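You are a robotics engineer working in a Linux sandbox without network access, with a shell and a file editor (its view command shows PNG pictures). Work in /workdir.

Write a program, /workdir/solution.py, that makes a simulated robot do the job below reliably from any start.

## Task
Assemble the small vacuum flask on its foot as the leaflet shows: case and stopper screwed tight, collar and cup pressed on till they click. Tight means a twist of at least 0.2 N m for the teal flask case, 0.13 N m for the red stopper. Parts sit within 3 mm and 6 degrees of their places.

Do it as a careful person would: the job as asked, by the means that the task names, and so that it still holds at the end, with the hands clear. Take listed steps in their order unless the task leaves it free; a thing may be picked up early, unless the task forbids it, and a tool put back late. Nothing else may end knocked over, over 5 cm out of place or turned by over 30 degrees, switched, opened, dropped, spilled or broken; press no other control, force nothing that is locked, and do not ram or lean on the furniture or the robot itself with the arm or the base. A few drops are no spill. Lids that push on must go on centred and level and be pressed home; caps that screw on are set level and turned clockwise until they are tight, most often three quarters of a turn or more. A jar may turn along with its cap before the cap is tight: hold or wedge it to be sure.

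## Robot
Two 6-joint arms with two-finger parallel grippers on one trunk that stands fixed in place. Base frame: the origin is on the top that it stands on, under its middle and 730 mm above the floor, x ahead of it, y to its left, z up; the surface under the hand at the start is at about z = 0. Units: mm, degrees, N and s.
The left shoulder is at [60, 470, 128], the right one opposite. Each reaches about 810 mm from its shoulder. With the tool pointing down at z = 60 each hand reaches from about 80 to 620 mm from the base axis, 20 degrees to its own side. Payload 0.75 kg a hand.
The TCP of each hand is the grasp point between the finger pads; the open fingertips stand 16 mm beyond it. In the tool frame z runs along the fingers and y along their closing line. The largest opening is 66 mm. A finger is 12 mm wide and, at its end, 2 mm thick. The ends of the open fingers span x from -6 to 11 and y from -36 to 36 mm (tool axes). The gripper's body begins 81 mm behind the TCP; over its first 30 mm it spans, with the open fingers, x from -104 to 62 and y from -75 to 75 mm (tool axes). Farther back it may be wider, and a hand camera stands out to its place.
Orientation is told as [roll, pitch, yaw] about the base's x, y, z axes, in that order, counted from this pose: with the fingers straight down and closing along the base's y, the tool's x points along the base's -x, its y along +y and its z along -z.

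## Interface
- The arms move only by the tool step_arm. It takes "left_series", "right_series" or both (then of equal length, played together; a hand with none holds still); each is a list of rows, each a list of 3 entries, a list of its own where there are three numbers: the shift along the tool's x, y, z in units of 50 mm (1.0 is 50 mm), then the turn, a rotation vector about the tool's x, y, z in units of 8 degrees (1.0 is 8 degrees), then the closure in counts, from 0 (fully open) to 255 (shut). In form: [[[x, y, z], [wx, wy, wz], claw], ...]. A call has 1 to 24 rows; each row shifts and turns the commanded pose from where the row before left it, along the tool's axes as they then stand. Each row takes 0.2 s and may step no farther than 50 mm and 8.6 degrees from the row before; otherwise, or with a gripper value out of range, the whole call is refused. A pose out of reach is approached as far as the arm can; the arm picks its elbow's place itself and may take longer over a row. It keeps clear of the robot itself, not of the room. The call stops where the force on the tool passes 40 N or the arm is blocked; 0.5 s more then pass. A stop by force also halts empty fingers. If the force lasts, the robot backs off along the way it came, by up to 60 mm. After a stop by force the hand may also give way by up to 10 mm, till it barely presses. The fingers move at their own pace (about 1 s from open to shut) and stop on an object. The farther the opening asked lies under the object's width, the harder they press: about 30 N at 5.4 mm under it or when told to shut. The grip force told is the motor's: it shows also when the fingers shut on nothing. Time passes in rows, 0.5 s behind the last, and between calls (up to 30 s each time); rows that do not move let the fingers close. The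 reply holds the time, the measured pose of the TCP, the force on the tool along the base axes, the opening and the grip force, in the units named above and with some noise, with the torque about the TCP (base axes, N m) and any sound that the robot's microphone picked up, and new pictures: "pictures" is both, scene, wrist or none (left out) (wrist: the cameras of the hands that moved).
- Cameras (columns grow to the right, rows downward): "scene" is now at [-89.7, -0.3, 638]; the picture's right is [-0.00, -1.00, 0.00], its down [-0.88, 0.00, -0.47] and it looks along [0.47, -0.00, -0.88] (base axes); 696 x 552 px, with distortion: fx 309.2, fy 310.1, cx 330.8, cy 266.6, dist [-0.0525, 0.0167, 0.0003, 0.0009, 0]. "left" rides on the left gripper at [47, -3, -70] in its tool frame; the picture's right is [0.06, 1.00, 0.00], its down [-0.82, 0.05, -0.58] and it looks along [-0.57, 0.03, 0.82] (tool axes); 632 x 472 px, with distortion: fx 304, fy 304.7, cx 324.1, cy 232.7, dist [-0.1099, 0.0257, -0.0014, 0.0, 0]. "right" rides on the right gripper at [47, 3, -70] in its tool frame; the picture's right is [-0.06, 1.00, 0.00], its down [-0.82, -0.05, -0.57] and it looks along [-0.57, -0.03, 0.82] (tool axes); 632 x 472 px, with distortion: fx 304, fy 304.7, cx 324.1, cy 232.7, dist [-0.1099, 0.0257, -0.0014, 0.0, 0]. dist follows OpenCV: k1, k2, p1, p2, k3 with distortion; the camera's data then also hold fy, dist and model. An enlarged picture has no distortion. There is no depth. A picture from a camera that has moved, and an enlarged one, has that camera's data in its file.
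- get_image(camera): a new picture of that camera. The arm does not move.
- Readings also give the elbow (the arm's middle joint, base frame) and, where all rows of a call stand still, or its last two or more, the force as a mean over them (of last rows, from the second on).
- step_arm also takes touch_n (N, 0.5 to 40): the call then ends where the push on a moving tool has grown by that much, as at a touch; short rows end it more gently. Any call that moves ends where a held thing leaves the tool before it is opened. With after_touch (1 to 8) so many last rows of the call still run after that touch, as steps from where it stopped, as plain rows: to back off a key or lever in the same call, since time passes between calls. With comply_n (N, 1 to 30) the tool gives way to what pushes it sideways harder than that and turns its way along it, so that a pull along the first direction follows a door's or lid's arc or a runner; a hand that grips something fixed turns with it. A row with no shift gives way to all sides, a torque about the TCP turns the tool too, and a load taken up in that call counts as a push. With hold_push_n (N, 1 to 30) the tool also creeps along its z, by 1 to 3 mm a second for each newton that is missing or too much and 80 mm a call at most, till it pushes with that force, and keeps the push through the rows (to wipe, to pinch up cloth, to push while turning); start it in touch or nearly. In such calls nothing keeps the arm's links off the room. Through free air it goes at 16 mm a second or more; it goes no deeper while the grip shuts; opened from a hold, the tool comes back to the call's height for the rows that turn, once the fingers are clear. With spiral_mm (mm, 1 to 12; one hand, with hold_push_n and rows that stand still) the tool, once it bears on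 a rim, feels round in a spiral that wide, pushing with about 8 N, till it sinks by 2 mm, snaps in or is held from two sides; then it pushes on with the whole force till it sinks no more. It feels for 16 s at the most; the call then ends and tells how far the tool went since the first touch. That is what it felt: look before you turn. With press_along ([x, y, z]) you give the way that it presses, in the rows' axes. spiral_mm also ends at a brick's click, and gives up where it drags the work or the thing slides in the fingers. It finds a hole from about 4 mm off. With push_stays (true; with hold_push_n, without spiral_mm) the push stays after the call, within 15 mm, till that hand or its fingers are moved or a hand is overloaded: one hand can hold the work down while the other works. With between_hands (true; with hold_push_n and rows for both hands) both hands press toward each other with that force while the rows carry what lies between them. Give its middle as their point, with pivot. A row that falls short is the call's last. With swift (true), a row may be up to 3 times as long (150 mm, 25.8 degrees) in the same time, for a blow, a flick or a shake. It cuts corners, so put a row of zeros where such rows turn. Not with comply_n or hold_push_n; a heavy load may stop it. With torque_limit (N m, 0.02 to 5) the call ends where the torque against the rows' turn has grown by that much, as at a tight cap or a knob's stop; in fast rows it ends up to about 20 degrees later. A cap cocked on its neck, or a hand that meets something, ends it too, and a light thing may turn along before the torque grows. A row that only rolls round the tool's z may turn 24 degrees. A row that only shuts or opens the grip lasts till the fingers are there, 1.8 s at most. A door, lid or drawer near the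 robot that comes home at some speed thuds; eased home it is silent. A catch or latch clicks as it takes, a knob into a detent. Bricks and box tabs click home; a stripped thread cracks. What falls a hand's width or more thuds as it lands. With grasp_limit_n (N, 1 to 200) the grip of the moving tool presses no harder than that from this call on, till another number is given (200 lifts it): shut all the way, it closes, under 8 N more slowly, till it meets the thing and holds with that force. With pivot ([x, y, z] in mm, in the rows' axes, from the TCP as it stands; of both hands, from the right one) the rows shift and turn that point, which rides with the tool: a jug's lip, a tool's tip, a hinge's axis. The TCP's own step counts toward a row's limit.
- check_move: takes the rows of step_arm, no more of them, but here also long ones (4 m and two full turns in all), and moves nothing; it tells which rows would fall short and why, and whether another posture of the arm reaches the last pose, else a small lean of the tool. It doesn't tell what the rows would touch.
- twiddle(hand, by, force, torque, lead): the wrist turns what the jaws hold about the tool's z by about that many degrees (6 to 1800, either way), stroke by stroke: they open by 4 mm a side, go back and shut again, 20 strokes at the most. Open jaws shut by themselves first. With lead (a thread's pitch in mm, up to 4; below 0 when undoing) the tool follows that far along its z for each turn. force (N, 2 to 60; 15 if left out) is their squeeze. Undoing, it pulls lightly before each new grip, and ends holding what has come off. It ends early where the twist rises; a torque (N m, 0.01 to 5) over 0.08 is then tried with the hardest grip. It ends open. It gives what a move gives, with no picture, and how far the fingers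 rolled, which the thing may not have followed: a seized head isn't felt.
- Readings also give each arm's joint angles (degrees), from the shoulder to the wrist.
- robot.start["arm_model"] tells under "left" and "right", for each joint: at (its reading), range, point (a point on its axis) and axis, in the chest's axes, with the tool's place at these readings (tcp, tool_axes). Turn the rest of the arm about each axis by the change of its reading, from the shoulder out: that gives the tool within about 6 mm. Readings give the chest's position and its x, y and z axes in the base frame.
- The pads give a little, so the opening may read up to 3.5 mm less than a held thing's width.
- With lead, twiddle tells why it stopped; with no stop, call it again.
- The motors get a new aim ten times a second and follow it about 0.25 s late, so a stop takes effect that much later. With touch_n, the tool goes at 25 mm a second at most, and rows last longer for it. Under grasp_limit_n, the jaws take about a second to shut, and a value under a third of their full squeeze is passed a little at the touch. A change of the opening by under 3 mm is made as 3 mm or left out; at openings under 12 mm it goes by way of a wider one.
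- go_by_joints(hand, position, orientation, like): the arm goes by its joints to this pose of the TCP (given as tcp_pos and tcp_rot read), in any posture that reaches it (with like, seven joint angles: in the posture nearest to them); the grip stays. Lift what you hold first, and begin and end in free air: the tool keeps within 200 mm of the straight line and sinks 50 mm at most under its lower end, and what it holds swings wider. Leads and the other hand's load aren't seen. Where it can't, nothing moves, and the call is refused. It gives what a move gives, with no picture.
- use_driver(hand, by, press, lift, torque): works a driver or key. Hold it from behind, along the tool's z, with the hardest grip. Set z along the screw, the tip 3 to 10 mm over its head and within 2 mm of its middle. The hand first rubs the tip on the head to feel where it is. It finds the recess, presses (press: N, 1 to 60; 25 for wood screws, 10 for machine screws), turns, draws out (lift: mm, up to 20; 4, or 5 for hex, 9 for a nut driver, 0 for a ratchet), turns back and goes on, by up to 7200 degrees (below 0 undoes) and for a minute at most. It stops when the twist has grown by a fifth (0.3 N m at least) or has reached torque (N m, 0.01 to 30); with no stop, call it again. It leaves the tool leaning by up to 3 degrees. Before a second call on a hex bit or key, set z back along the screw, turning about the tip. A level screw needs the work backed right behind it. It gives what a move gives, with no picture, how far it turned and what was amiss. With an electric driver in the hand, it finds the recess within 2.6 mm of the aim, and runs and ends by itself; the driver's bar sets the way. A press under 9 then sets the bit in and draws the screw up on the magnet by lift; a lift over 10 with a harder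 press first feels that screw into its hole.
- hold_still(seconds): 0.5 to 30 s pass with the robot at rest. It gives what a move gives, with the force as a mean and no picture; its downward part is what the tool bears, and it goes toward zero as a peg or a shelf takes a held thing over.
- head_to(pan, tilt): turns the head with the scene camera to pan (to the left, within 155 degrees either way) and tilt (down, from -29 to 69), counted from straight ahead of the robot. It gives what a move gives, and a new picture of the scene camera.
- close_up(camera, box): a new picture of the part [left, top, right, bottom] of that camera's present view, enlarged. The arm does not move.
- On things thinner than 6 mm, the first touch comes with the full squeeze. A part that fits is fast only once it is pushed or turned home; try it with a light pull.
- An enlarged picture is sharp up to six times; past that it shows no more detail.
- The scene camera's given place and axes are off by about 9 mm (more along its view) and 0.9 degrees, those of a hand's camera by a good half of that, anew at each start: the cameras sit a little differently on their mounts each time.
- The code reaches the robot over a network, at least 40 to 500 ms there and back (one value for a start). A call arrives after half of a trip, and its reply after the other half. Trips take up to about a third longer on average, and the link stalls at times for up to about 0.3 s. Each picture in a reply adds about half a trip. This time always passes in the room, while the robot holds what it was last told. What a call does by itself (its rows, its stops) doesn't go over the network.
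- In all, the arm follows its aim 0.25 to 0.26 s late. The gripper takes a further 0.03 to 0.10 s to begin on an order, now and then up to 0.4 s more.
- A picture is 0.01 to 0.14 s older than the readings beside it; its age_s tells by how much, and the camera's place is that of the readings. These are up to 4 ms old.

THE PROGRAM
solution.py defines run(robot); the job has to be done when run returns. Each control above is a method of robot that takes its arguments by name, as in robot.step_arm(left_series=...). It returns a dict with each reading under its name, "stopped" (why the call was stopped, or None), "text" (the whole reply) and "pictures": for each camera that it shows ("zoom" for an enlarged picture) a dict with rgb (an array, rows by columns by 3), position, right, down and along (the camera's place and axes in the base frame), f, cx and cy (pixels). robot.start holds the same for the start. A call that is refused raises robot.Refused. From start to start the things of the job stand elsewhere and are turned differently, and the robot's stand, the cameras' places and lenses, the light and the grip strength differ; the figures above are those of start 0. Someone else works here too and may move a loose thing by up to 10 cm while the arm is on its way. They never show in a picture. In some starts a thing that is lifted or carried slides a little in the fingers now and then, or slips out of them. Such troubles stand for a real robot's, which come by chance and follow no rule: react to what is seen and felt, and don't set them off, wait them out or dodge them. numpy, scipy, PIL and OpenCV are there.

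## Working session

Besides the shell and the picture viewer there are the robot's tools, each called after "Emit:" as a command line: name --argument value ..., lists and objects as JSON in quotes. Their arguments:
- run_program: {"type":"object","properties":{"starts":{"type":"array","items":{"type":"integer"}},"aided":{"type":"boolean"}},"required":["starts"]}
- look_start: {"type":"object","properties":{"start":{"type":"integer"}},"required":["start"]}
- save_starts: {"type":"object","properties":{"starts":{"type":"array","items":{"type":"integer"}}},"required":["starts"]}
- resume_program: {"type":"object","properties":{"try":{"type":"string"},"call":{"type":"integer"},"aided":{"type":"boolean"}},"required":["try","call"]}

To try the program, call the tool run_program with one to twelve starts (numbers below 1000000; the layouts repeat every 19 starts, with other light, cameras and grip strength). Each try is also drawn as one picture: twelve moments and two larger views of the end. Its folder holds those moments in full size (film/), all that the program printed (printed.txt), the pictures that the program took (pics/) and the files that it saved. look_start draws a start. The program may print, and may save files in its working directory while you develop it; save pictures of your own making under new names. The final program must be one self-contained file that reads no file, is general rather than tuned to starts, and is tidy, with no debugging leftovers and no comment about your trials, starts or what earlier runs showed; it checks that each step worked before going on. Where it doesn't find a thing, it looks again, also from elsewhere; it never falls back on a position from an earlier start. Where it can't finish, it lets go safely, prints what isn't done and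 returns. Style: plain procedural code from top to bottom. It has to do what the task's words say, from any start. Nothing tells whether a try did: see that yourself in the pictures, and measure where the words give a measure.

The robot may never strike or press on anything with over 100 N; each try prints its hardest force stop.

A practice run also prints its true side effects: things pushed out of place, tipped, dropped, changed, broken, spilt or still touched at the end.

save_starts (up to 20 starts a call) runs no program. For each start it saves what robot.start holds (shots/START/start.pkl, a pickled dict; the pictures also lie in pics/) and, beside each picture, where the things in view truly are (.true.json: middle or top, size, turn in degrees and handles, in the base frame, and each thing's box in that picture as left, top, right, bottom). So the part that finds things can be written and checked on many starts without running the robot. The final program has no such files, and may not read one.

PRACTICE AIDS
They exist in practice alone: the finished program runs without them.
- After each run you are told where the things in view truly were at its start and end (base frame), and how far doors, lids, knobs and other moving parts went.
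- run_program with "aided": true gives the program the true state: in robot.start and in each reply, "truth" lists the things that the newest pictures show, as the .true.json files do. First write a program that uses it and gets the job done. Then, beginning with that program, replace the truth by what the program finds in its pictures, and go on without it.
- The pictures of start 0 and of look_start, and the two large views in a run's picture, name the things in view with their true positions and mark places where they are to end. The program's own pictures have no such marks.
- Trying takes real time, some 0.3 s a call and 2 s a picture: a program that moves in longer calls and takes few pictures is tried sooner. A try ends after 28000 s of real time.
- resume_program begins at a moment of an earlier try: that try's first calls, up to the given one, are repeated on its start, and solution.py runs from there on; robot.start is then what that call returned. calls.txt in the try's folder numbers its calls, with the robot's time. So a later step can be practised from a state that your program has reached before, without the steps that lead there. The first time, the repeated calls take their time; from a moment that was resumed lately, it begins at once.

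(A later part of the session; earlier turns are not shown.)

```bash
cd /workdir && cat src/60_plan.py src/70_look.py
```

```text
# ---------------------------------------------------------------- keeping clear

@lru_cache(maxsize=None)
def hand_points(opening):
    """Points on the gripper's faces in the tool frame, and which are on the fingers' ends."""
    sections = np.vstack([np.linspace(a, b, 3, endpoint=False) for a, b in zip(FINGER, FINGER[1:])])
    points = [(x, side * (opening / 2 + y), z) for z, x0, x1, thick in sections
              for x in (x0, (x0 + x1) / 2, x1) for y in (0, thick) for side in (-1, 1)]
    for low, high in PALM:
        grid = product(*(np.linspace(a, b, int((b - a) / 22) + 2) for a, b in zip(low, high)))
        points += [point for point in grid if ((point == low) | (point == high)).any()]
    return np.array(points), np.array(points)[:, 2] > -60


def cylinder(start, end, radius):
    axis = np.subtract(end, start)
    pose = frame(start)
    pose[:3, :3] = Rotation.align_vectors([axis], [(0, 0, 1)])[0].as_matrix()
    return inv(pose), radius, norm(axis)


def other_hand(hand):
    return HANDS[hand == "left"]


def surroundings(job, hand, touched=()):
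    """What a hand has to keep clear of, mostly as cylinders; its finger ends may meet `touched`."""
    other = other_hand(hand)
    elbow, wrist = (link[:3, 3] for link in link_poses(other, job.joints[other])[2:4])
    solids = [(*cylinder(*piece), np.inf, False) for piece in (*TRUNK, (elbow, wrist, 45))]
    blocks = [(inv(where(job, other)), hand_boxes(job.opening[other]))]
    load = np.zeros((0, 3))
    for name in PROFILE:
        if name in job.pose and job.parent[name] == hand:
            load = apply(job.pose[name], np.r_[hull_points(name), solid_points(name)])
        elif name in job.pose:
            pose = where(job, name)
            solids.append((inv(pose), RADIUS[name], HEIGHT[name], np.inf, name in touched))
            if name == "foot":
                solids.append((inv(pose), 46, 15, np.inf, False))
                blocks.append((inv(pose), np.r_[PLATE[:1], NEXT_DOOR]))
            if name == "case":
                top = middle(name, pose)[2] + (47 if abs(pose[2, 2]) > 0.9 else 25)
                solids.append((inv(pose @ frame((0, 0, 52))), 53, 80, top, name in touched))
    into, radius, length, top, allowed = map(np.array, zip(*solids))
    return SimpleNamespace(into=into, radius=radius[:, None], length=length[:, None],
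                           top=top[:, None], allowed=allowed, blocks=blocks, load=load,
                           leaflet=job.leaflet, opening=round(job.opening[hand]))


def clearance(hand, joints, room):
    """The least distance of an arm and its load from the surroundings."""
    links = link_poses(hand, joints)
    local, ends = hand_points(room.opening)
    forearm = apply(links[2], [(x, 0, 0) for x in range(0, 301, 50)])
    points = np.r_[apply(links[6], np.r_[local, room.load]), forearm]
    ends = np.r_[ends, np.ones(len(room.load), bool), np.zeros(len(forearm), bool)]
    x, y, z = (room.into[:, :3, :3] @ points.T + room.into[:, :3, 3:]).transpose(1, 0, 2)
    beside = np.sqrt(x * x + y * y) - room.radius
    beyond = abs(z - room.length / 2) - room.length / 2
    away = np.maximum(np.maximum(beside, beyond), points[:, 2] - room.top)
    away[np.ix_(room.allowed, ends)] = np.inf
    away = np.minimum(away.min(0), points[:, 2] + 2 * ends)
    for into, boxes in room.blocks:
        local = apply(into, points).T
        outside = np.maximum(boxes[:, 0, :, None] - local, local - boxes[:, 1, :, None])
        away = np.minimum(away, outside.max(1).min(0))
    if room.leaflet is not None:
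        x, y, z = apply(inv(room.leaflet), points).T
        _, half, high = LEAFLET[2]
        away = np.minimum(away, np.max([0.34 * z - 0.94 * x, abs(y) - half, z - high], 0))
    away[-len(forearm):] -= 35
    return away.min()


def awkwardness(job, hand, tool, room, least=3):
    """How unfit a pose of the tool is: near to things or joint limits. Infinite if impossible."""
    joints = joints_for(hand, tool)
    if (joints < JOINT_LOW - 5).any() or (joints > JOINT_HIGH + 5).any():
        return np.inf
    reading = reading_for(job, hand, tool)
    spare = np.minimum(reading - JOINT_LOW, JOINT_HIGH - reading)
    if spare.min() < 0:
        return np.inf
    free = clearance(hand, joints, room)
    if free < least:
        return np.inf
    return (3 * np.exp(-free / 8) + np.exp(-spare / [3, 5, 10, 10, 12, 8]).sum()
            + (abs(joints[3]) + abs(joints[5])) / 600)


def travel(job, hand, tool):
    """Bring the tool to a pose through free air, by a short way that is clear."""
    if job.aim[hand] is None:
        take_aim(job, hand)
    room = surroundings(job, hand)
    stations = [job.joints[hand], reading_for(job, hand, tool)]
    for pose, up, back in product((where(job, hand), tool), (50, 120, 200, 280), (0, 100, 200)):
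        home = (SHOULDER[hand] + [100, 0, 0] - pose[:3, 3]) * [1, 1, 0]
        joints = reading_for(job, hand, frame(home / norm(home) * back + [0, 0, up]) @ pose)
        stations.append(np.clip(joints, JOINT_LOW, JOINT_HIGH))
    places = np.array([link_poses(hand, joints)[6][:3, 3] for joints in stations])

    def free(joints):
        return clearance(hand, joints + joint_errors(hand, joints, job.errors[hand]), room)

    at_ends = np.array([free(joints) for joints in stations[:2]])

    def toll(a, b):
        """What a leg costs beyond its length, for passing nearer to things than is wanted."""
        lack = 0
        for joints in joint_path(hand, stations[a], stations[b], 30):
            from_ends = norm(link_poses(hand, joints)[6][:3, 3] - places[:2], axis=1)
            lack = max(lack, min(30, *(at_ends - 3 + 0.15 * from_ends)) - free(joints))
            if lack > 10:
                return np.inf
        return 60 * lack

    costs, checked = norm(places[:, None] - places, axis=2) + 30, set()
    while True:
        lengths, onward = dijkstra(costs, indices=1, return_predecessors=True)
        require(lengths[0] < np.inf, f"no way is clear for the {hand} arm")
        legs = [(0, onward[0])]
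        while legs[-1][1] != 1:
            legs.append((legs[-1][1], onward[legs[-1][1]]))
        if checked.issuperset(legs):
            break
        for a, b in set(legs) - checked:
            costs[b, a] += toll(a, b)
        checked.update(legs)
    follow(job, hand, [joints for a, b in legs
                       for joints in joint_path(hand, stations[a], stations[b], 35)])


def park(job, hand):
    """Raise a hand in front of its own shoulder, out of the scene camera's way."""
    tool = frame((250, SHOULDER[hand][1], 280)) @ DOWN
    if norm(gap(where(job, hand), tool)) > 15:
        travel(job, hand, tool)


# ---------------------------------------------------------------- choosing grasps

# Where a part may be taken, best first: the height of the pads on it, the lowest that the
# fingertips may reach, the width between the pads, and how far beside the axis they close.
# The seal would squash, so it is taken by its wall.
HOLDS = {"cushion": [(15, 12, 40, 0)], "ring": [(6, 2, 51, 0)],
         "seal": [(9.5, 3.5, 9, 14.5), (9.5, 3.5, 9, -14.5)],
         "collar": [(19, 12.5, 49, 0)], "stopper": [(22, 14.5, 37, 0)], "cup": [(33, 18, 59, 0)],
         "liner": [(105, 0, 47, 0), (116, 0, 47, 0), (88, 0, 47, 0), (141, 130, 29.5, 0)],
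         "case": [(142, 0, 59, 0), (171, 161.5, 45, 0)]}
SQUEEZE = {"cushion": 4, "liner": 25, "ring": 10, "seal": 10, "case": 200, "collar": 15,
           "stopper": 15, "cup": 15}
# The heights at which a part is taken across its whole width, just to shift it or turn it over.
WAISTS = {"cushion": (6, 13), "liner": (40, 70, 105), "ring": (3, 7), "seal": (3, 7),
          "case": (35, 142), "collar": (14, 18), "stopper": (17, 23), "cup": (20, 33)}
ON_EDGE = (70, 75, 80, 90)
TURNS = np.arange(0, 360, 10)


def new_grasp(part, point, tilt, beyond, **rest):
    """A grasp with the fingertips so far beyond a point of the part; its tool is in that frame."""
    tool = frame(point) @ leaning(tilt) @ frame((0, 0, beyond) - PAD)
    return SimpleNamespace(part=part, tool=tool, tilt=tilt, **rest)


def placing_grasps(part):
    """The grasps with which a part can be put into its seat."""
    tilts = (10, 0, 20, -20, 30, -30, 40, -40, 50, -50)
    if part == "seal":
        tilts = tilts[:6]
    if part in LONG:
        tilts = (-70, -50, -60, -80, -90, -100, -30, 0, 60, 70, 80, 90)
    for (rank, hold), tight, tilt in product(enumerate(HOLDS[part]), (0, 1), tilts):
        height, lowest, width, beside = hold
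        drop, lean = np.cos(np.radians(tilt)), abs(np.sin(np.radians(tilt)))
        beyond = min(6 if tight else 14, (height - lowest - 5 * lean) / max(drop, 0.1))
        cost = abs(tilt - tilts[0]) / (25 if part == "cup" else 60) + 0.7 * rank + 1.5 * tight
        yield new_grasp(part, (0, beside, height), tilt, beyond, width=width, shut=0,
                        opening=min(66, round(width) + (10 if tight else 18)),
                        back=90 if part in LONG else HEIGHT[part] - lowest + 35, cost=cost)


def shifting_grasps(part):
    """Grasps from any side, for a part that has to be laid out anew."""
    width = 2 * RADIUS[part]
    for height, beyond, tilt in product(WAISTS[part], (10, 5, 2), range(-180, 180, 5)):
        yield new_grasp(part, (0, 0, height), tilt, beyond, width=width,
                        shut=width - 5 if part == "seal" else 0,
                        opening=min(66, round(width) + 16), back=35 + width / 2 + beyond,
                        cost=3 / beyond)


def on_stack(job, part, pose):
    return norm((pose - seat_of(job, part))[:2, 3]) < 15 and pose[2, 3] > 12


def rise(job, part, pose):
    """How far a part has to be lifted from a pose to be free."""
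    if on_stack(job, part, pose):
        return max(10, seat_of(job, part)[2, 3] + SEAT[part][3] + 15 - pose[2, 3])
    return 35


def room_at(job, hand, part, pose):
    """The surroundings of an empty hand that works on a part in this pose."""
    trial = imagined(job)
    put(trial, part, None, pose, np.zeros(6))
    stack = ["foot", *stacked(job)] if on_stack(job, part, pose) else []
    return surroundings(trial, hand, [part, *stack])


def free_turns(part):
    """The turns about its axis that make no odds to a part; the case has its handle."""
    return TURNS[:1] if part == "case" else TURNS


def best_turn(job, hand, pose, turns, grip, room, back, up):
    """The least awkward turn of a grip about a part's axis, with room to draw back and to lift."""
    best = np.inf, None
    for turn in turns:
        tool = spun(pose, turn) @ grip
        cost = 4 * abs(tool[2, 1]) if tool[2, 3] > 100 or tool[2, 2] < -0.3 else np.inf
        if cost < best[0]:
            cost += awkwardness(job, hand, tool, room) / 2
        if cost < best[0]:
            cost += sum(awkwardness(job, hand, other, room)
                        for other in (backed(hand, tool, back), lifted(tool, up))) / 2
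        if cost < best[0]:
            best = cost, turn
    return best


def ways_to_reach(job, part, grasps, up, hands=HANDS):
    """Those of the grasps that reach a part where it rests, with hand and turn; the best first."""
    pose, ways = where(job, part), []
    rooms = {hand: room_at(job, hand, part, pose) for hand in hands}
    for grasp, hand, turns in product(grasps, hands, TURNS.reshape(-1, len(free_turns(part)))):
        rooms[hand].opening = grasp.opening
        cost, turn = best_turn(job, hand, pose, turns, grasp.tool, rooms[hand], grasp.back, up)
        if turn is not None:
            failures = [other for other in job.failed if other and other.part == part
                        and other.hand == hand and abs(other.tilt - grasp.tilt) < 15]
            cost += 0.3 * len(failures) ** 2
            ways.append(SimpleNamespace(**dict(vars(grasp), hand=hand, turn=turn,
                                               cost=grasp.cost + cost)))
    return sorted(ways, key=lambda grasp: grasp.cost)


def best_way(job, part, ways, goal):
    """The one of these grasps by which a part is best set down at the goal, if any."""
    rooms = {hand: room_at(job, hand, part, goal) for hand in HANDS}
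    best, up = (np.inf, None), rise(job, part, goal)
    for grasp in ways:
        if grasp.cost < best[0]:
            rooms[grasp.hand].opening = grasp.opening
            cost, _ = best_turn(job, grasp.hand, goal, grasp.turn + free_turns(part), grasp.tool,
                                rooms[grasp.hand], 45, up)
            if grasp.cost + cost < best[0]:
                best = grasp.cost + cost, grasp
    return best[1]


def way_to_seat(job, part):
    """The best grasp that takes a part from where it rests straight to its seat, if any."""
    pose = where(job, part)
    if part in LONG or tilt_of(pose) < 30:
        ways = ways_to_reach(job, part, placing_grasps(part), rise(job, part, pose))
        return best_way(job, part, ways, seat_of(job, part))
    return None


def tool_for(job, grasp):
    return spun(where(job, grasp.part), grasp.turn) @ grasp.tool


def way_to_drag(job, grasp):
    """Where to drag a long part that only the fingertips of a rolled hand can reach, if at all."""
    hand, part, tool = grasp.hand, grasp.part, tool_for(job, grasp)
    if part not in LONG or abs(tool[2, 1]) < 0.5:
        return None
    trial, best = imagined(job), (grasp.cost - 2, None)
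    put(trial, part, hand, inv(tool) @ where(job, part), np.zeros(6))
    room = surroundings(trial, hand)
    room.opening = grasp.opening
    for heading in np.radians(range(0, 360, 20)):
        for length in range(20, 181, 20):
            shift = frame((length * np.cos(heading), length * np.sin(heading), 0))
            if awkwardness(job, hand, lifted(shift @ tool, 16), room, 15) == np.inf:
                break
            put(trial, part, None, shift @ where(job, part), np.zeros(6))
            after = length % 60 == 0 and way_to_seat(trial, part)
            if after and after.cost + length / 200 < best[0]:
                best = after.cost + length / 200, trial.pose[part]
    return best[1]


def spare_places(job, hand, part, tilt):
    """Poses in which a part can be set down with room around it, those in easy reach first."""
    others = [apply(where(job, name), solid_points(name))
              for name in PROFILE if name in job.pose and name != part]
    others = np.vstack(others + [apply(where(job, "foot"), box_corners(PLATE[0]))])
    spots = sorted(product(range(160, 401, 40), range(-440, 441, 40), [0]),
                   key=lambda spot: norm(np.subtract(spot, (300, SHOULDER[hand][1] / 2, 0))))
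    rest, points = on_table(part, tilt), solid_points(part)
    for spot, turn in product(spots, range(0, 360, 45) if tilt or part == "case" else [0]):
        pose = frame(spot, (0, 0, turn)) @ rest
        if norm(apply(pose, points)[:, None, :2] - others[:, :2], axis=2).min() > 45:
            yield pose


def clears_table(grasp, pose):
    """Whether the hand stays over the table when it holds a part in this pose."""
    points, ends = hand_points(grasp.opening)
    return any((apply(spun(pose, turn) @ grasp.tool, points)[:, 2] + 2 * ends).min() > 3
               for turn in (0, 90, 180, 270))


def way_to_table(job, part):
    """A grasp and a pose on the table that bring a part nearer to its seat.

    What lies upside down can't be righted in one go: it is first set on its edge.
    """
    pose, usual = where(job, part), RESTS[part][:2 if part == "case" else 1]
    ways = ways_to_reach(job, part, shifting_grasps(part), rise(job, part, pose))
    require(ways, f"neither hand can take the {part} where it lies")
    for tilt in (*usual, *(tilt for tilt in ON_EDGE if tilt < tilt_of(pose) - 30), tilt_of(pose)):
        rest = lifted(on_table(part, tilt), -1)
        fitting = [grasp for grasp in ways if clears_table(grasp, rest)][:20]
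        for place in islice(spare_places(job, ways[0].hand, part, tilt), 40 if fitting else 0):
            grasp = best_way(job, part, fitting, place)
            trial = imagined(job)
            put(trial, part, None, place, np.zeros(6))
            if grasp and (tilt not in usual or way_to_seat(trial, part)):
                return grasp, place
    raise RuntimeError(f"the {part} can't be brought to its seat from how it lies")


def from_above(job, part, depth, opening, tilts):
    """A grasp down a part's axis, with the fingertips this far below its top."""
    grasps = [new_grasp(part, (-PAD[0], 0, HEIGHT[part] - depth), tilt, 0, opening=opening, back=45,
                        cost=abs(tilt) / max(tilts)) for tilt in tilts]
    ways = ways_to_reach(job, part, grasps, 0)
    require(ways, f"neither hand reaches the {part} from above")
    return ways[0]


def from_beside(job, hand, part, height):
    """A grasp that holds a part of the stack and leaves the room above it to the other hand."""
    grasps = [new_grasp(part, (0, 0, height), tilt, 8, opening=66, back=55,
                        cost=abs(tilt + 90) / 30) for tilt in (-100, -90, -80, -70)]
    ways = ways_to_reach(job, part, grasps, 0, [hand])
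    require(ways, f"the {hand} hand does not reach the {part} from beside")
    return ways[0]
# ---------------------------------------------------------------- looking

def find_fingers(job, hand):
    """Learn how the camera sits on a hand from where it sees the open fingers."""
    job.lens[hand] = prepared(job.robot.start["pictures"][hand], hand + " camera")
    measure(job, job.lens[hand], hand)


def aim_head(job):
    """Turn the scene camera to the table, and divide its view of the work area in four."""
    picture = act(job, "head_to", pan=0, tilt=63)["pictures"]["scene"]
    put(job, "scene camera", None, camera_pose(picture), [7, 7, 10, 1, 1, 1])
    job.lens["scene"] = picture
    pixels = project(picture, apply(inv(camera_pose(picture)), table_grid(40)))
    pixels = np.clip(pixels, 0, np.array(picture["rgb"].shape[1::-1]) - 1)
    low, size = pixels.min(0), np.ptp(pixels, axis=0)
    job.tiles = [np.r_[low + size * corner, low + size * np.add(corner, 0.52)]
                 for corner in product((0, 0.48), repeat=2)]


def overview(job, focus=750):
    """One sharp picture of the work area, put together from enlarged parts."""
    tiles = [enlarged(job, "scene", box) for box in job.tiles]
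    spans = [(np.array([(0, 0), tile["rgb"].shape[1::-1]]) - [tile["cx"], tile["cy"]]) / tile["f"]
             for tile in tiles]
    low, high = np.min(spans, (0, 1)) * focus, np.max(spans, (0, 1)) * focus
    width, height = (high - low).astype(int)
    rgb = np.zeros((height, width, 3), np.uint8)
    for tile in tiles:
        k = focus / tile["f"]
        shift = np.array([(k, 0, -low[0] - k * tile["cx"]), (0, k, -low[1] - k * tile["cy"])])
        cv2.warpAffine(tile["rgb"], shift, (width, height), rgb, borderMode=cv2.BORDER_TRANSPARENT)
    return prepared(dict(rgb=rgb, f=focus, cx=-low[0], cy=-low[1]), "scene camera")


def look_closer(job, part):
    """A much enlarged picture of a part, from the head."""
    lens = job.lens["scene"]
    centre = project(lens, apply(inv(where(job, "scene camera")), middle(part, where(job, part))))
    centre = np.clip(centre, 80, np.array(lens["rgb"].shape[1::-1]) - 81)
    return prepared(enlarged(job, "scene", np.r_[centre - 80, centre + 80]), "scene camera")


def locate(job, picture):
    """Find the things whose place is not known or has changed."""
    wanted = [name for name in COLOUR if name not in job.pose]
    for part in PARTS:
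        if part in job.pose and job.parent[part] is None:
            loosen(job, part, [2, 2, 0, 0, 0, 2])
            if not measure(job, picture, part):
                wanted.append(part)
    search(job, picture, wanted)
    for part in wanted:
        if part in job.upset and part in job.pose:
            search(job, look_closer(job, part), [part])


def suppose_seated(job, picture, part):
    """Take a lost part to have dropped into its seat if its colour shows there."""
    inside = apply(lifted(seat_of(job, part), SEAT[part][2]), solid_points(part))
    if sample(job, picture, of_colour(tints(job, picture), part), inside).mean() > 0.5:
        put_in_seat(job, part, SEAT[part][2])


def survey(job):
    """See from the head where the loose things are, and whether the stack still stands."""
    picture = overview(job)
    locate(job, picture)
    for part in PARTS[len(job.done):][:1]:
        if part in job.upset and part not in job.pose:
            suppose_seated(job, picture, part)
    stack = stacked(job)
    for part in stack:
        fast = part in job.done and "case" in job.done
        if fast or track(job, picture, part, [2, 2, 2, 2, 2, 0]) or seen_closely(job, part):
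            break
        print(f"The {part} has left its place.")
        lose(job, part)
    if stacked(job) != stack:
        locate(job, picture)


def observe(job, hand, names):
    """Take a picture with a hand's camera and measure these things. Gives those it showed."""
    picture = photograph(job, hand)
    seen = []
    for name in names:
        if name == "foot":
            found = measure(job, picture, name)
        elif job.parent[name] == hand:
            slides = likely_slides(job, picture, name)
            found = track(job, picture, name, [1.5, 1, 1.5, 3, 3, 3], slides)
        elif job.parent[name] is None:
            found = track(job, picture, name, [3, 3, 0.5, 1, 1, 2])
            if found and name == "case":
                find_handle(job, picture)
        else:
            found = track(job, picture, name, [0.7, 0.7, 0.5, 2, 2, 0])
        if found:
            seen.append(name)
    return seen


def viewing(point, tilt, heading, distance):
    """The pose of a tool whose camera sees the point between the fingers from this far."""
    back = frame((0.375 * distance - 47, 0, 70 - 0.927 * distance))
    return frame(point) @ leaning(tilt, heading) @ back


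def views_of(job, hand, point, distance):
    """The poses from which a hand can view a point with room to spare, the easiest first."""
    room = surroundings(job, hand)
    tools = [viewing(point, tilt, heading, distance)
             for tilt in (20, -10, -35, -65) for heading in range(0, 360, 20)]
    costs = np.array([awkwardness(job, hand, tool, room, 30) for tool in tools])
    return [tools[i] for i in costs.argsort() if costs[i] < np.inf]


def seen_closely(job, name):
    """Whether a hand's camera shows a thing where it is believed to be."""
    for hand in HANDS:
        for tool in views_of(job, hand, apply(where(job, name), (0, 0, HEIGHT[name])), 170)[:1]:
            travel(job, hand, tool)
            seen = observe(job, hand, [name])
            park(job, hand)
            if seen:
                return True
    return False


def hunt(job, name):
    """Search the table with the hands' cameras for a thing that the head does not see."""
    spots = list(product((400, 250, 80), (0, 200, -200, 400, -400)))
    if name in job.last:
        last = job.last[name][:2]
        spots = [last] + sorted(spots, key=lambda spot: norm(spot - last))
    for (x, y), far_side in product(spots, (False, True)):
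        hand = HANDS[bool(y < 0) != far_side]
        for tool in views_of(job, hand, (x, y, 0), 380)[:1]:
            set_jaws(job, hand, 66)
            travel(job, hand, tool)
            search(job, photograph(job, hand), [name])
            park(job, hand)
        if name in job.pose:
            return
    job.failed += [None] * 5
    raise RuntimeError(f"the {name} is nowhere to be seen")


def calibrate(job, hand):
    """Learn an arm's errors by viewing the plate from postures that differ much."""
    visited, seen = [], []

    def novelty(tool):
        joints = reading_for(job, hand, tool)
        return min([norm((joints - other) * [3, 3, 3, 1, 1, 0.5]) for other in visited], default=0)

    doubt_arm(job, hand)
    for distance in (330, 200, 200, 200, 200, 200):
        views = views_of(job, hand, middle("foot", where(job, "foot")), distance)
        if views:
            travel(job, hand, max(views, key=novelty))
            seen += observe(job, hand, ["foot"])
            visited.append(job.joints[hand])
    park(job, hand)
    require(len(seen) > 3, f"the {hand} camera did not make out the plate")
    job.calibrated.append(hand)


def showing(job, hand, tool, name):
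    """How much of a thing's upper end the hand's camera would see from a pose of the tool."""
    viewer = hand + " camera"
    trial = copy(job)
    trial.joints = {**job.joints, hand: reading_for(job, hand, tool)}
    points, _ = visible_edges(trial, viewer, name)
    points = points[points[:, 2] > HEIGHT[name] - 25]
    pose = inv(where(trial, viewer)) @ where(trial, name)
    return in_picture(job.lens[hand], pose, points, 15).sum()


def peek(job, hand, tool, name):
    """Go to a pose near this one from which the camera sees a thing past the hand's load."""
    room = surroundings(job, hand)
    best = 0, None
    for shift in product(range(-90, 91, 30), range(-90, 91, 30), (15, 40, 70)):
        view = frame(shift) @ tool
        worth = np.exp(-norm(shift) / 150)
        if worth * 250 > best[0] and awkwardness(job, hand, view, room, 8) < np.inf:
            worth *= showing(job, hand, view, name)
            if worth > best[0]:
                best = worth, view
    if best[1] is not None:
        travel(job, hand, best[1])
```

```bash
cd /workdir && cat src/30_outline.py; cat devtools.py; cat /tmp/s.sh
```

```text
# ---------------------------------------------------------------- outlines

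# The edges of an open finger that its camera sees, with y counted from the pad.
FINGER_EDGES = np.array([[(8.5, 0, 16), (-1, -0.1, 15.8)], [(-1, -0.1, 15.8), (-11.7, 2.9, -12.6)],
                         [(8.3, 1.9, 17.2), (10.2, 7.85, 5.8)]])


def behind_round(section, points, eye):
    """Which points a solid of revolution hides from the eye, all in the solid's frame."""
    a = np.array(section, float)
    b = np.roll(a, -1, 0)
    px, py, pz = points.T[:, :, None]
    dx, dy, dz = (eye - points).T[:, :, None]
    flat = a[:, 1] == b[:, 1]
    with np.errstate(all="ignore"):
        t = (a[flat, 1] - pz) / dz
        r = np.hypot(px + t * dx, py + t * dy)
        hidden = ((t > 0) & (t < 1) & ((r - a[flat, 0]) * (r - b[flat, 0]) < 0)).any(1)
        a, b = a[~flat], b[~flat]
        taper = (b[:, 0] - a[:, 0]) / (b[:, 1] - a[:, 1])
        r = a[:, 0] + taper * (pz - a[:, 1])
        square, linear = dx * dx + dy * dy - (taper * dz) ** 2, px * dx + py * dy - r * taper * dz
        root = np.sqrt(linear ** 2 - square * (px * px + py * py - r * r))
        for t in ((-linear - root) / square, (-linear + root) / square):
            z = pz + t * dz
            hidden |= ((t > 0) & (t < 1) & ((z - a[:, 1]) * (z - b[:, 1]) < 0)).any(1)
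    return hidden


def behind_boxes(boxes, points, eye):
    """Which points these boxes hide from the eye."""
    t = (boxes - points[:, None, None]) / (eye - points + 1e-9)[:, None, None]
    enter, leave = t.min(2).max(2), t.max(2).min(2)
    return ((enter < leave) & (leave > 0) & (enter < 1)).any(1)


def round_edges(section, eye, spacing):
    """Points and tangents of the rims and silhouettes of a solid of revolution."""
    a = np.array(section, float)
    run = np.roll(a, -1, 0) - a
    normal = run[:, ::-1] * [1, -1] / norm(run, axis=1)[:, None]
    far, facing = np.hypot(eye[0], eye[1]), np.arctan2(eye[1], eye[0])
    rows = []
    for i, (r, z) in enumerate(a):
        if r > 0:
            turn = np.linspace(0, 2 * np.pi, int(2 * np.pi * r / spacing) + 4, endpoint=False)
            below, above = [n[0] * (far * np.cos(turn - facing) - r) + n[1] * (eye[2] - z) > 0
                            for n in (normal[i - 1], normal[i])]
            sharp = normal[i - 1] @ normal[i] < 0.75
            out = normal[i - 1] + normal[i]
            rows += [(t, r, 0, z, 0, 1, 0, out[0], 0, out[1])
                     for t in turn[(below != above) | (below & sharp)]]
        if normal[i, 0] > 0.05:
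            reach = r - normal[i, 1] * (eye[2] - z) / normal[i, 0]
            if abs(reach) < far:
                count = max(1, int(norm(run[i]) / spacing))
                rows += [(facing + side * np.arccos(reach / far), r + u * run[i, 0], 0,
                          z + u * run[i, 1], run[i, 0], 0, run[i, 1], normal[i, 0], 0, normal[i, 1])
                         for side in (-1, 1) for u in (np.arange(count) + 0.5) / count]
    rows = np.array(rows)
    turn = Rotation.from_rotvec(rows[:, :1] * [0, 0, 1])
    points, tangents, outward = (turn.apply(rows[:, k:k + 3]) for k in (1, 4, 7))
    seen = ~behind_round(section, points + 0.15 * outward, eye)
    return points[seen], tangents[seen] / norm(tangents[seen], axis=1)[:, None]


def straight_edges(lines, spacing):
    points, tangents = [], []
    for start, end in lines:
        count = int(norm(end - start) / spacing)
        points += [start + (end - start) * (k + 1) / (count + 1) for k in range(count)]
        tangents += [(end - start) / norm(end - start)] * count
    return np.array(points), np.array(tangents)


def foot_edges(eye):
    """The level edges of the plate, its clamps and the foot's eight flats, and the boss."""
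    corners = np.pi / 8 + np.pi / 4 * np.arange(8)
    flats = 35.72 * np.c_[np.cos(corners), np.sin(corners)]
    loops = [np.c_[flats, np.full(8, z)] for z in (5, 17.3)]
    loops += [np.array([(x0, y0, z), (x1, y0, z), (x1, y1, z), (x0, y1, z)])
              for (x0, y0, low), (x1, y1, high) in PLATE for z in (low, high)]
    points, tangents = straight_edges(
        [line for loop in loops for line in zip(loop, np.roll(loop, -1, 0))], 3)
    sight = (eye - points) / norm(eye - points, axis=1)[:, None]
    seen = ~behind_boxes(PLATE, points + 0.1 * sight, eye)
    seen &= ~behind_round(PROFILE["foot"], points + 0.8 * sight, eye)
    rims, along = round_edges(PROFILE["foot"], eye, 3)
    boss = rims[:, 2] > 26
    return np.r_[points[seen], rims[boss]], np.r_[tangents[seen], along[boss]]


def visible_edges(job, viewer, name, poses=None):
    """The edges of a thing, in its frame, that nothing known hides from a camera."""
    poses = poses or {other: where(job, other) for other in (*HANDS, *job.pose)}
    eye = (inv(poses[name]) @ poses[viewer])[:3, 3]
    if name in HANDS:
        finger = FINGER_EDGES + [0, job.opening[name] / 2, 0]
        return straight_edges(np.r_[finger, finger * [1, -1, 1]], 0.7)
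    if name == "foot":
        points, tangents = foot_edges(eye)
    else:
        points, tangents = round_edges(PROFILE[name], eye, 2.5 if name in LONG else 1.5)
    seen = np.ones(len(points), bool)
    for other in poses:
        into = inv(poses[other])
        there, origin = apply(into @ poses[name], points), (into @ poses[viewer])[:3, 3]
        if other in HANDS:
            boxes = hand_boxes(job.opening[other])
            seen &= ~behind_boxes(boxes[:8] if viewer.startswith(other) else boxes, there, origin)
        elif other in PROFILE and other != name:
            there += 0.3 * (origin - there) / norm(eye)
            seen &= ~behind_round(PROFILE[other], there, origin)
    return points[seen], tangents[seen]


# ---------------------------------------------------------------- matching outlines to pictures

# The share of an outline that has to meet edges; what mirrors, glares or is dark shows fewer.
LEAST_SHARE = {"liner": 0.35, "seal": 0.43, "stopper": 0.38, "cup": 0.45}


def prepared(picture, viewer):
    """A picture with what the matching needs: even noise, and edge directions."""
    smooth = cv2.GaussianBlur(16 * np.sqrt(picture["rgb"].astype(np.float32) + 8), (0, 0), 1)
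    across, down = (cv2.Sobel(smooth, cv2.CV_32F, *order) / 8 for order in ((1, 0), (0, 1)))
    doubled = np.dstack([(across ** 2 - down ** 2).sum(2), (2 * across * down).sum(2)])
    power = norm(doubled, axis=2)
    grain = max(0.5, np.sqrt(np.median(power)))
    ridges = cv2.GaussianBlur(doubled / (power + 12 * grain ** 2)[..., None], (0, 0), 1.5)
    return dict(picture, viewer=viewer, size=np.array(power.shape[::-1]), smooth=smooth,
                ridges=ridges, grain=grain)


def project(picture, points):
    """The pixels of points that are given in the camera's frame."""
    depth = np.maximum(points[..., 2], 1e-3)
    x, y = points[..., 0] / depth, points[..., 1] / depth
    k1, k2, p1, p2 = picture.get("dist", np.zeros(4))[:4]
    r2 = np.minimum(x * x + y * y, 3)
    swell = 1 + k1 * r2 + k2 * r2 * r2
    x, y = (x * swell + 2 * p1 * x * y + p2 * (r2 + 2 * x * x),
            y * swell + 2 * p2 * x * y + p1 * (r2 + 2 * y * y))
    return np.stack([picture["cx"] + picture["f"] * x,
                     picture["cy"] + picture.get("fy", picture["f"]) * y], -1)


def in_picture(picture, pose, points, margin=5):
    local = apply(pose, points)
    pixels = project(picture, local)
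    inside = (pixels > margin) & (pixels < picture["size"] - margin)
    return inside.all(-1) & (local[..., 2] > 0.5 * norm(local, axis=-1))


def drawn(picture, pose, points, tangents):
    """Pixels and normals of an outline, and how the pixels follow a step of its pose."""
    pixels = project(picture, apply(pose, points))
    by_shift = np.stack([project(picture, apply(pose, points + 0.01 * axis)) - pixels
                         for axis in np.eye(3)], -1) / 0.01
    along = (by_shift @ tangents[..., None])[..., 0]
    normals = along[:, ::-1] * [1, -1] / (norm(along, axis=1)[:, None] + 1e-9)
    by_turn = np.radians(np.cross(points[:, None], by_shift))
    return pixels, normals, np.concatenate([by_shift, by_turn], -1)


def nearest_edges(picture, pixels, normals, reach):
    """How far along each normal the likeliest edge lies, and whether there is one."""
    steps = np.arange(-reach - 2, reach + 3)
    section = 0
    for beside in (-2, 0, 2):
        at = (pixels + beside * normals[:, ::-1] * [1, -1])[:, None]
        at = (at + steps[:, None] * normals[:, None]).astype(np.float32)
        section = section + cv2.remap(picture["smooth"], at, None, cv2.INTER_LINEAR,
                                      borderMode=cv2.BORDER_REPLICATE) / 3
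    rise = norm(section[:, 2:] - section[:, :-2], axis=2) / 2 / picture["grain"]
    inner, steps = rise[:, 1:-1], steps[2:-2]
    peak = (inner >= rise[:, :-2]) & (inner > rise[:, 2:]) & (inner > 1.8)
    worth = peak * np.log1p(inner) * np.exp(-(steps / reach) ** 2)
    best, row = worth.argmax(1), np.arange(len(pixels))
    left, top, right = rise[row, best], rise[row, best + 1], rise[row, best + 2]
    fine = np.clip(0.5 * (left - right) / (left - 2 * top + right - 1e-9), -0.5, 0.5)
    return steps[best] + fine, worth[row, best] > 0


def rough_step(picture, pose, points, tangents, cover):
    """Search the whole range of likely poses for the one whose outline meets most edges."""
    pixels, normals, slope = drawn(picture, pose, points, tangents)
    size, axes = np.linalg.eigh(cover)
    root = axes * np.sqrt(size)
    slide = slope.mean(0) @ root
    warp = (normals[:, None] @ (slope @ root - slide))[:, 0]
    _, spread, ways = np.linalg.svd(warp / np.sqrt(len(points)), full_matrices=False)
    counts = [min(7, int(s * 1.2 + 0.5)) for s in spread[:2]]
    grids = [np.arange(-n, n + 1) * 2.5 / s for n, s in zip(counts, spread)]
    drift = slide @ slide.T + np.eye(2)
    reach = int(min(110, 3.5 * np.sqrt(drift.diagonal().max())))
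    shifts = np.mgrid[-reach:reach + 1, -reach:reach + 1][::-1].transpose(1, 2, 0)
    unlikely = (shifts @ inv(drift) * shifts).sum(-1)
    first, second = np.pad(picture["ridges"].transpose(2, 0, 1), [(0, 0)] + [(reach, reach)] * 2)
    every = slice(None, None, max(1, len(points) // 120))
    best = -np.inf, pixels
    for amounts in product(*grids):
        trial = nudged(pose, root @ (amounts @ ways[:2]))
        moved, normals, _ = drawn(picture, trial, points, tangents)
        moved += pixels.mean(0) - moved.mean(0)
        corners = np.clip(moved[every].round(), 0, picture["size"] - 1)
        score = np.zeros(unlikely.shape, np.float32)
        for (u, v), (a, b) in zip(corners.astype(int), normals[every].tolist()):
            window = slice(v, v + 2 * reach + 1), slice(u, u + 2 * reach + 1)
            score += (a * a - b * b) * first[window] + 2 * a * b * second[window]
        score = score / len(corners) - 0.004 * (unlikely + np.dot(amounts, amounts))
        if score.max() > best[0]:
            best = score.max(), moved + shifts.reshape(-1, 2)[score.argmax()]
    step = np.zeros(6)
    for _ in range(3):
        pixels, _, slope = drawn(picture, nudged(pose, step), points, tangents)
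        slope = slope.reshape(-1, 6)
        wanted = slope.T @ ((best[1] - pixels).ravel() + slope @ step)
        step = np.linalg.solve(slope.T @ slope + 4 * len(points) * inv(cover) / 10, wanted)
    return step


def match(job, picture, name):
    """Fit a thing's outline to a picture. Gives the share of it that met edges, among others."""
    viewer = picture["viewer"]
    pose, slope = relation(job, viewer, name)
    sight = inv(pose)[:3, 3]
    shape_doubt = np.diag([0.1, 0.1, 0.1, 0.05, 0.05, 0.05]) ** 2
    size_doubt = 0.7 if name in SOFT and job.parent[name] in HANDS else 0.1
    shape_doubt[:3, :3] += np.outer(sight, sight) * (size_doubt / RADIUS.get(name, 20)) ** 2
    before = slope @ job.cover @ slope.T + shape_doubt
    fit = SimpleNamespace(slope=slope, shape_doubt=shape_doubt, step=np.zeros(6),
                          share=0.0, count=0, surprise=0.0, pose=where(job, name))
    poses = {other: where(job, other) for other in (*HANDS, *job.pose)}
    for reach in (None, 4, 3, 3, 2, 2):
        if reach in (None, 4):
            poses[name] = poses[viewer] @ nudged(pose, fit.step)
            points, tangents = visible_edges(job, viewer, name, poses)
            inside = in_picture(picture, nudged(pose, fit.step), points)
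            points, tangents = points[inside], tangents[inside]
            if len(points) < 20:
                return fit
        if reach is None:
            fit.step = rough_step(picture, pose, points, tangents, before)
            continue
        pixels, normals, by_step = drawn(picture, nudged(pose, fit.step), points, tangents)
        rows = (normals[:, None] @ by_step)[:, 0]
        offset, found = nearest_edges(picture, pixels, normals, reach)
        offset += rows @ fit.step
        for _ in range(4):
            miss = offset - rows @ fit.step
            weight = found / (1 + (miss / (0.25 * reach)) ** 2) * 100 / len(points)
            fit.weight, fit.pull = rows.T @ (rows * weight[:, None]), rows.T @ (weight * offset)
            fit.step = np.linalg.solve(fit.weight + inv(before), fit.pull)
    fit.share, fit.count = np.mean(found & (abs(miss) < 1)), len(points)
    fit.surprise = np.sqrt(fit.step @ inv(before) @ fit.step)
    fit.pose = poses[viewer] @ nudged(pose, fit.step)
    return fit


def measure(job, picture, name):
    """Match a thing and, where the match is good and believable, take it into the estimate."""
    fit = match(job, picture, name)
    good = fit.share >= LEAST_SHARE.get(name, 0.5) and fit.surprise < 6
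    if good:
        absorb(job, fit)
    return good


def likely_slides(job, picture, part):
    """The few poses, slid and swung between the pads, in which a held part meets most edges."""
    viewer, size = picture["viewer"], picture["size"]
    view, ridges = inv(job.pose[viewer]), cv2.GaussianBlur(picture["ridges"], (0, 0), 1.5)
    shifts = np.mgrid[-12:12:33j, 0:1, -12:12:33j].reshape(3, -1).T

    def best_shift(swing, skew):
        sideways = np.cross(job.pose[part][:3, 2], (0, 1, 0))
        pose = frame(PAD / 2, (0, swing, 0)) @ frame(turn=skew * sideways)
        pose = pose @ frame(-PAD / 2) @ job.pose[part]
        poses = {job.parent[part]: np.eye(4), viewer: job.pose[viewer], part: pose}
        points, tangents = visible_edges(job, viewer, part, poses)
        every = slice(None, None, max(1, len(points) // 100))
        a, b = drawn(picture, view @ pose, points[every], tangents[every])[1].T
        pixels = project(picture, apply(view, apply(pose, points[every]) + shifts[:, None]))
        u, v = np.clip(pixels.round(), 0, size - 1).astype(int).transpose(2, 0, 1)
        score = (ridges[v, u] * np.c_[a * a - b * b, 2 * a * b]).sum(2).mean(1)
        return score.max(), frame(shifts[score.argmax()]) @ pose

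    swings, chosen = range(-76, 77, 2) if part in LONG else range(-39, 40, 3), []
    for swing in sorted(swings, key=lambda swing: -best_shift(swing, 0)[0]):
        if len(chosen) < 3 and all(abs(swing - other) > 3 for other in chosen):
            chosen.append(swing)
    return [max((best_shift(swing, skew) for skew in np.arange(-6, 7, 1.5)),
                key=lambda entry: entry[0])[1] for swing in chosen]


def track(job, picture, name, doubt, guesses=()):
    """Measure a thing that may have shifted, if a shift explains the picture clearly better."""
    unmoved = match(job, picture, name)
    best = 4, job
    for guess in (job.pose[name], *guesses):
        trial = imagined(job)
        trial.pose[name] = guess
        loosen(trial, name, doubt)
        fit = match(trial, picture, name)
        gain = (fit.share - max(unmoved.share, 0.3)) * fit.count
        if gain > best[0] + 8:
            best = gain, trial
    found = measure(best[1], picture, name)
    if found:
        vars(job).update(vars(best[1]))
    return found



# ======== development only
import pickle,time as _time
np.set_printoptions(precision=2,suppress=True,linewidth=200)
TRUE={'cushion':'black liner cushion','liner':'silvered glass liner','ring':'orange shoulder ring','seal':'white mouth seal','case':'teal flask case','collar':'cream pouring collar','stopper':'red stopper','cup':'cream cup','foot':'flask foot'}
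def say(*a):
    with open('dev.txt','a') as f: print(*a,file=f)
def truth_of(reply,name):
    t=reply.get('truth') or []
    if isinstance(t,dict): t=t.get('things',t)
    for x in t:
        if x['name']==TRUE.get(name,name): return x
def overlay(job,picture,name,fit,tag):
    im=cv2.resize(picture['rgb'],None,fx=2,fy=2,interpolation=cv2.INTER_CUBIC)
    poses={o:where(job,o) for o in (*HANDS,*job.pose)}
    for pose,col in((poses[name],(255,0,255)),(fit.pose,(0,255,0))):
        poses[name]=pose;P,T=visible_edges(job,picture['viewer'],name,poses)
        for u in project(picture,apply(inv(poses[picture['viewer']])@pose,P)):
            if abs(u).max()<5000: cv2.circle(im,(int(round(u[0]*2+.5)),int(round(u[1]*2+.5))),1,col,-1)
    if not picture['viewer'].startswith('scene'): im=np.ascontiguousarray(im[::-1,::-1])
    cv2.putText(im,tag,(10,30),0,.9,(255,255,0),2);return im
def state_of(job):
    d={k:v for k,v in vars(job).items() if k not in('robot','reply')}
    d['lens']={h:{k:v for k,v in p.items() if k not in('rgb','smooth','ridges')} for h,p in d.get('lens',{}).items()};return d
_measure=measure;_match=match;LOUD=[0];COUNT=[0];CALLS=[0]
def match(job,picture,name):
    fit=_match(job,picture,name)
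    if not LOUD[0] or picture['viewer'].startswith('scene') and picture['f']==750: return fit
    COUNT[0]+=1
    tag=f"{COUNT[0]:03d}@{CALLS[0]} {picture['viewer'][:5]} {name} share {fit.share:.2f} n {fit.count} surprise {fit.surprise:.1f}"
    t=truth_of(job.reply,name);tr=''
    if t and name in HEIGHT: tr=f"est-true {middle(name,fit.pose)-t['centre']} tilt {angle(fit.pose[:3,2],(0,0,1)):.1f}/{t['tilt']}"
    if fit.count==0: return fit
    say('   ',tag,'step',fit.step,'sd',np.sqrt((fit.slope@job.cover@fit.slope.T).diagonal()[:3]),tr)
    if SAVE:
        cv2.imwrite(f'm{COUNT[0]:03d}_{name}.jpg',overlay(job,picture,name,fit,tag)[...,::-1],[cv2.IMWRITE_JPEG_QUALITY,80])
        pickle.dump((name,{k:v for k,v in picture.items() if k not in('smooth','ridges')},state_of(job),fit.pose,job.reply.get('truth')),open(f'm{COUNT[0]:03d}_{name}.pkl','wb'))
    return fit
SAVE=True
def measure(job,picture,name):
    LOUD[0]=1;r=_measure(job,picture,name);LOUD[0]=0;return r
def held_at(job,h):
    for n in PARTS:
        if job.parent.get(n)==h and 'foot' in job.pose and norm(where(job,n)[:2,3]-where(job,'foot')[:2,3])<15 and SEAT[n][0] in job.pose:
            return f"seat+{(where(job,n)-seat_of(job,n))[:3,3].round(1)} {angle(where(job,n)[:3,2],(0,0,1)):.1f}deg"
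    return where(job,h)[:3,3].round(1)
_act=act;_enl=enlarged
def enlarged(job,camera,box):
    CALLS[0]+=1;return _enl(job,camera,box)
def act(job,control,**k):
    try: r=_act(job,control,**k)
    except job.robot.Refused as e:
        say('REFUSED',control,e);raise
    except RuntimeError:
        CALLS[0]+=1;say('LOST',CALLS[0],job.reply['stopped'],job.reply.get('heard'),[(h,where(job,h)[:3,3].round(),job.opening[h]) for h in HANDS]);raise
    CALLS[0]+=1
    if 'pictures' not in k or r['stopped']:
        h=k.get('hand') or ('left' if 'left_series' in k else 'right')
        opts={a:(len(b) if a.endswith('series') else b) for a,b in k.items() if a not in('position','orientation','like','hand')}
        extra=[l for l in r['text'].split('\n') if not l.startswith(('left_','right_','time_s','chest','head pan','left joints allow','right joints allow')) and l.strip()]
        say(f"  #{CALLS[0]} {r['time_s']:.1f}s {control} {h[0]} {opts} at {held_at(job,h)} F {r[h+'_ft_force']} open {r[h+'_opening']} grip {r[h+'_grip_force']}",r['stopped'] or '',' | '.join(extra)[:400])
    return r
def brief(r):
    if isinstance(r,SimpleNamespace): return ' '.join(f'{k}={v:.1f}' if isinstance(v,float) else f'{k}={v}' for k,v in vars(r).items() if k!='tool')
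    if isinstance(r,tuple): return [brief(x) for x in r]
    if isinstance(r,np.ndarray) and r.shape==(4,4): return f'{r[:3,3].round()} axis {r[:3,2].round(2)}'
    return r
def _traced(name):
    f=globals()[name]
    def g(job,*a,**k):
        say(f'> {name}',*[x for x in a if isinstance(x,(str,int,float,list))]);t=_time.process_time()
        r=f(job,*a,**k)
        say(f'< {name}',brief(r),f'cpu {_time.process_time()-t:.1f}')
        if name in SNAP: pickle.dump(state_of(job),open(f'state{CALLS[0]:03d}.pkl','wb'))
        return r
    globals()[name]=g
SNAP=('survey',)
for _n in('survey','calibrate','drag','straighten','way_to_seat','way_to_table','from_above','from_beside','hold_collar','pick','screw','tighten','press_home','mount','lower','lay_out','insert','inspect','hunt','seen_closely'):
    if _n in globals(): _traced(_n)
def resumed(robot):
    import base64,zlib
    job=SimpleNamespace(**pickle.loads(zlib.decompress(base64.b64decode(STATE))),robot=robot,reply=robot.start);CALLS[0]=STATE_CALL
    return job
def tr(job,hand,part):
    r=job.reply;t=[truth_of(r,n) for n in(part,'foot')]
    say('     j6',job.joints[hand][5].round(1),'tcp',where(job,hand)[:3,3].round(1),'tilt',angle(where(job,hand)[:3,2],(0,0,-1)).round(1),'F',r[hand+'_ft_force'],'T',r[hand+'_torque'],[(x['centre'],x['yaw'],x['tilt']) for x in t if x],r['stopped'] or '')

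_print=print
def say(*a):
    with open('dev.txt','a') as f: _print(*a,file=f)
def print(*a):
    say('!!',*a);_print(f'#{CALLS[0]}',*a)
    import sys,traceback
    if sys.exc_info()[0] not in(None,RuntimeError): _print(traceback.format_exc()[-900:])
_is_seated=is_seated
def is_seated(job,part,height):
    r=_is_seated(job,part,height);t=truth_of(job.reply,part)
    if on_stack(job,part,where(job,part)): say('SEATED',part,height,r,(where(job,part)-seat_of(job,part))[:3,3].round(1),round(angle(where(job,part)[:3,2],(0,0,1)),1),t and (t['centre'],t['tilt']))
    return r
_turn_down=turn_down
def turn_down(job,hand,rows,pace,torque):
    r=_turn_down(job,hand,rows,pace,torque)
    t={n:truth_of(job.reply,n) for n in('stopper','collar','case','foot')}
    say('   TURN',r,'j6',job.joints[hand][5].round(1),'T',job.reply[hand+'_torque'],'helper',job.reply[other_hand(hand)+'_ft_force'],where(job,other_hand(hand))[2,3].round(1),[(n,x['centre'][2],x['yaw']) for n,x in t.items() if x])
    return r
_spin=spin
def spin(job,name,turn):
    _spin(job,name,turn);x=where(job,name)[:3,:3]@HANDLE[2]*[1,1,0] if tilt_of(where(job,name))<20 else [0,0]
    say('   SPIN',turn,'handle heading',np.degrees(np.arctan2(x[1],x[0])).round(1))
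#!/bin/sh
# summary of runs
for d in /workdir/runs/$1_start*; do echo "== $d"; grep "TURN True\|heard\|SEATED\|!!\|LOST\|REFUSED" $d/dev.txt | sed "s/step_arm //; s/  */ /g; s/'press_along': \[[^]]*\]//; s/'\(left\|right\)_series': //; s/^SEATED/S/; s/ helper.*\(\[('stopper\)/ \1/; s/, ('foot.*//" | cut -c1-${2:-150}; done
```

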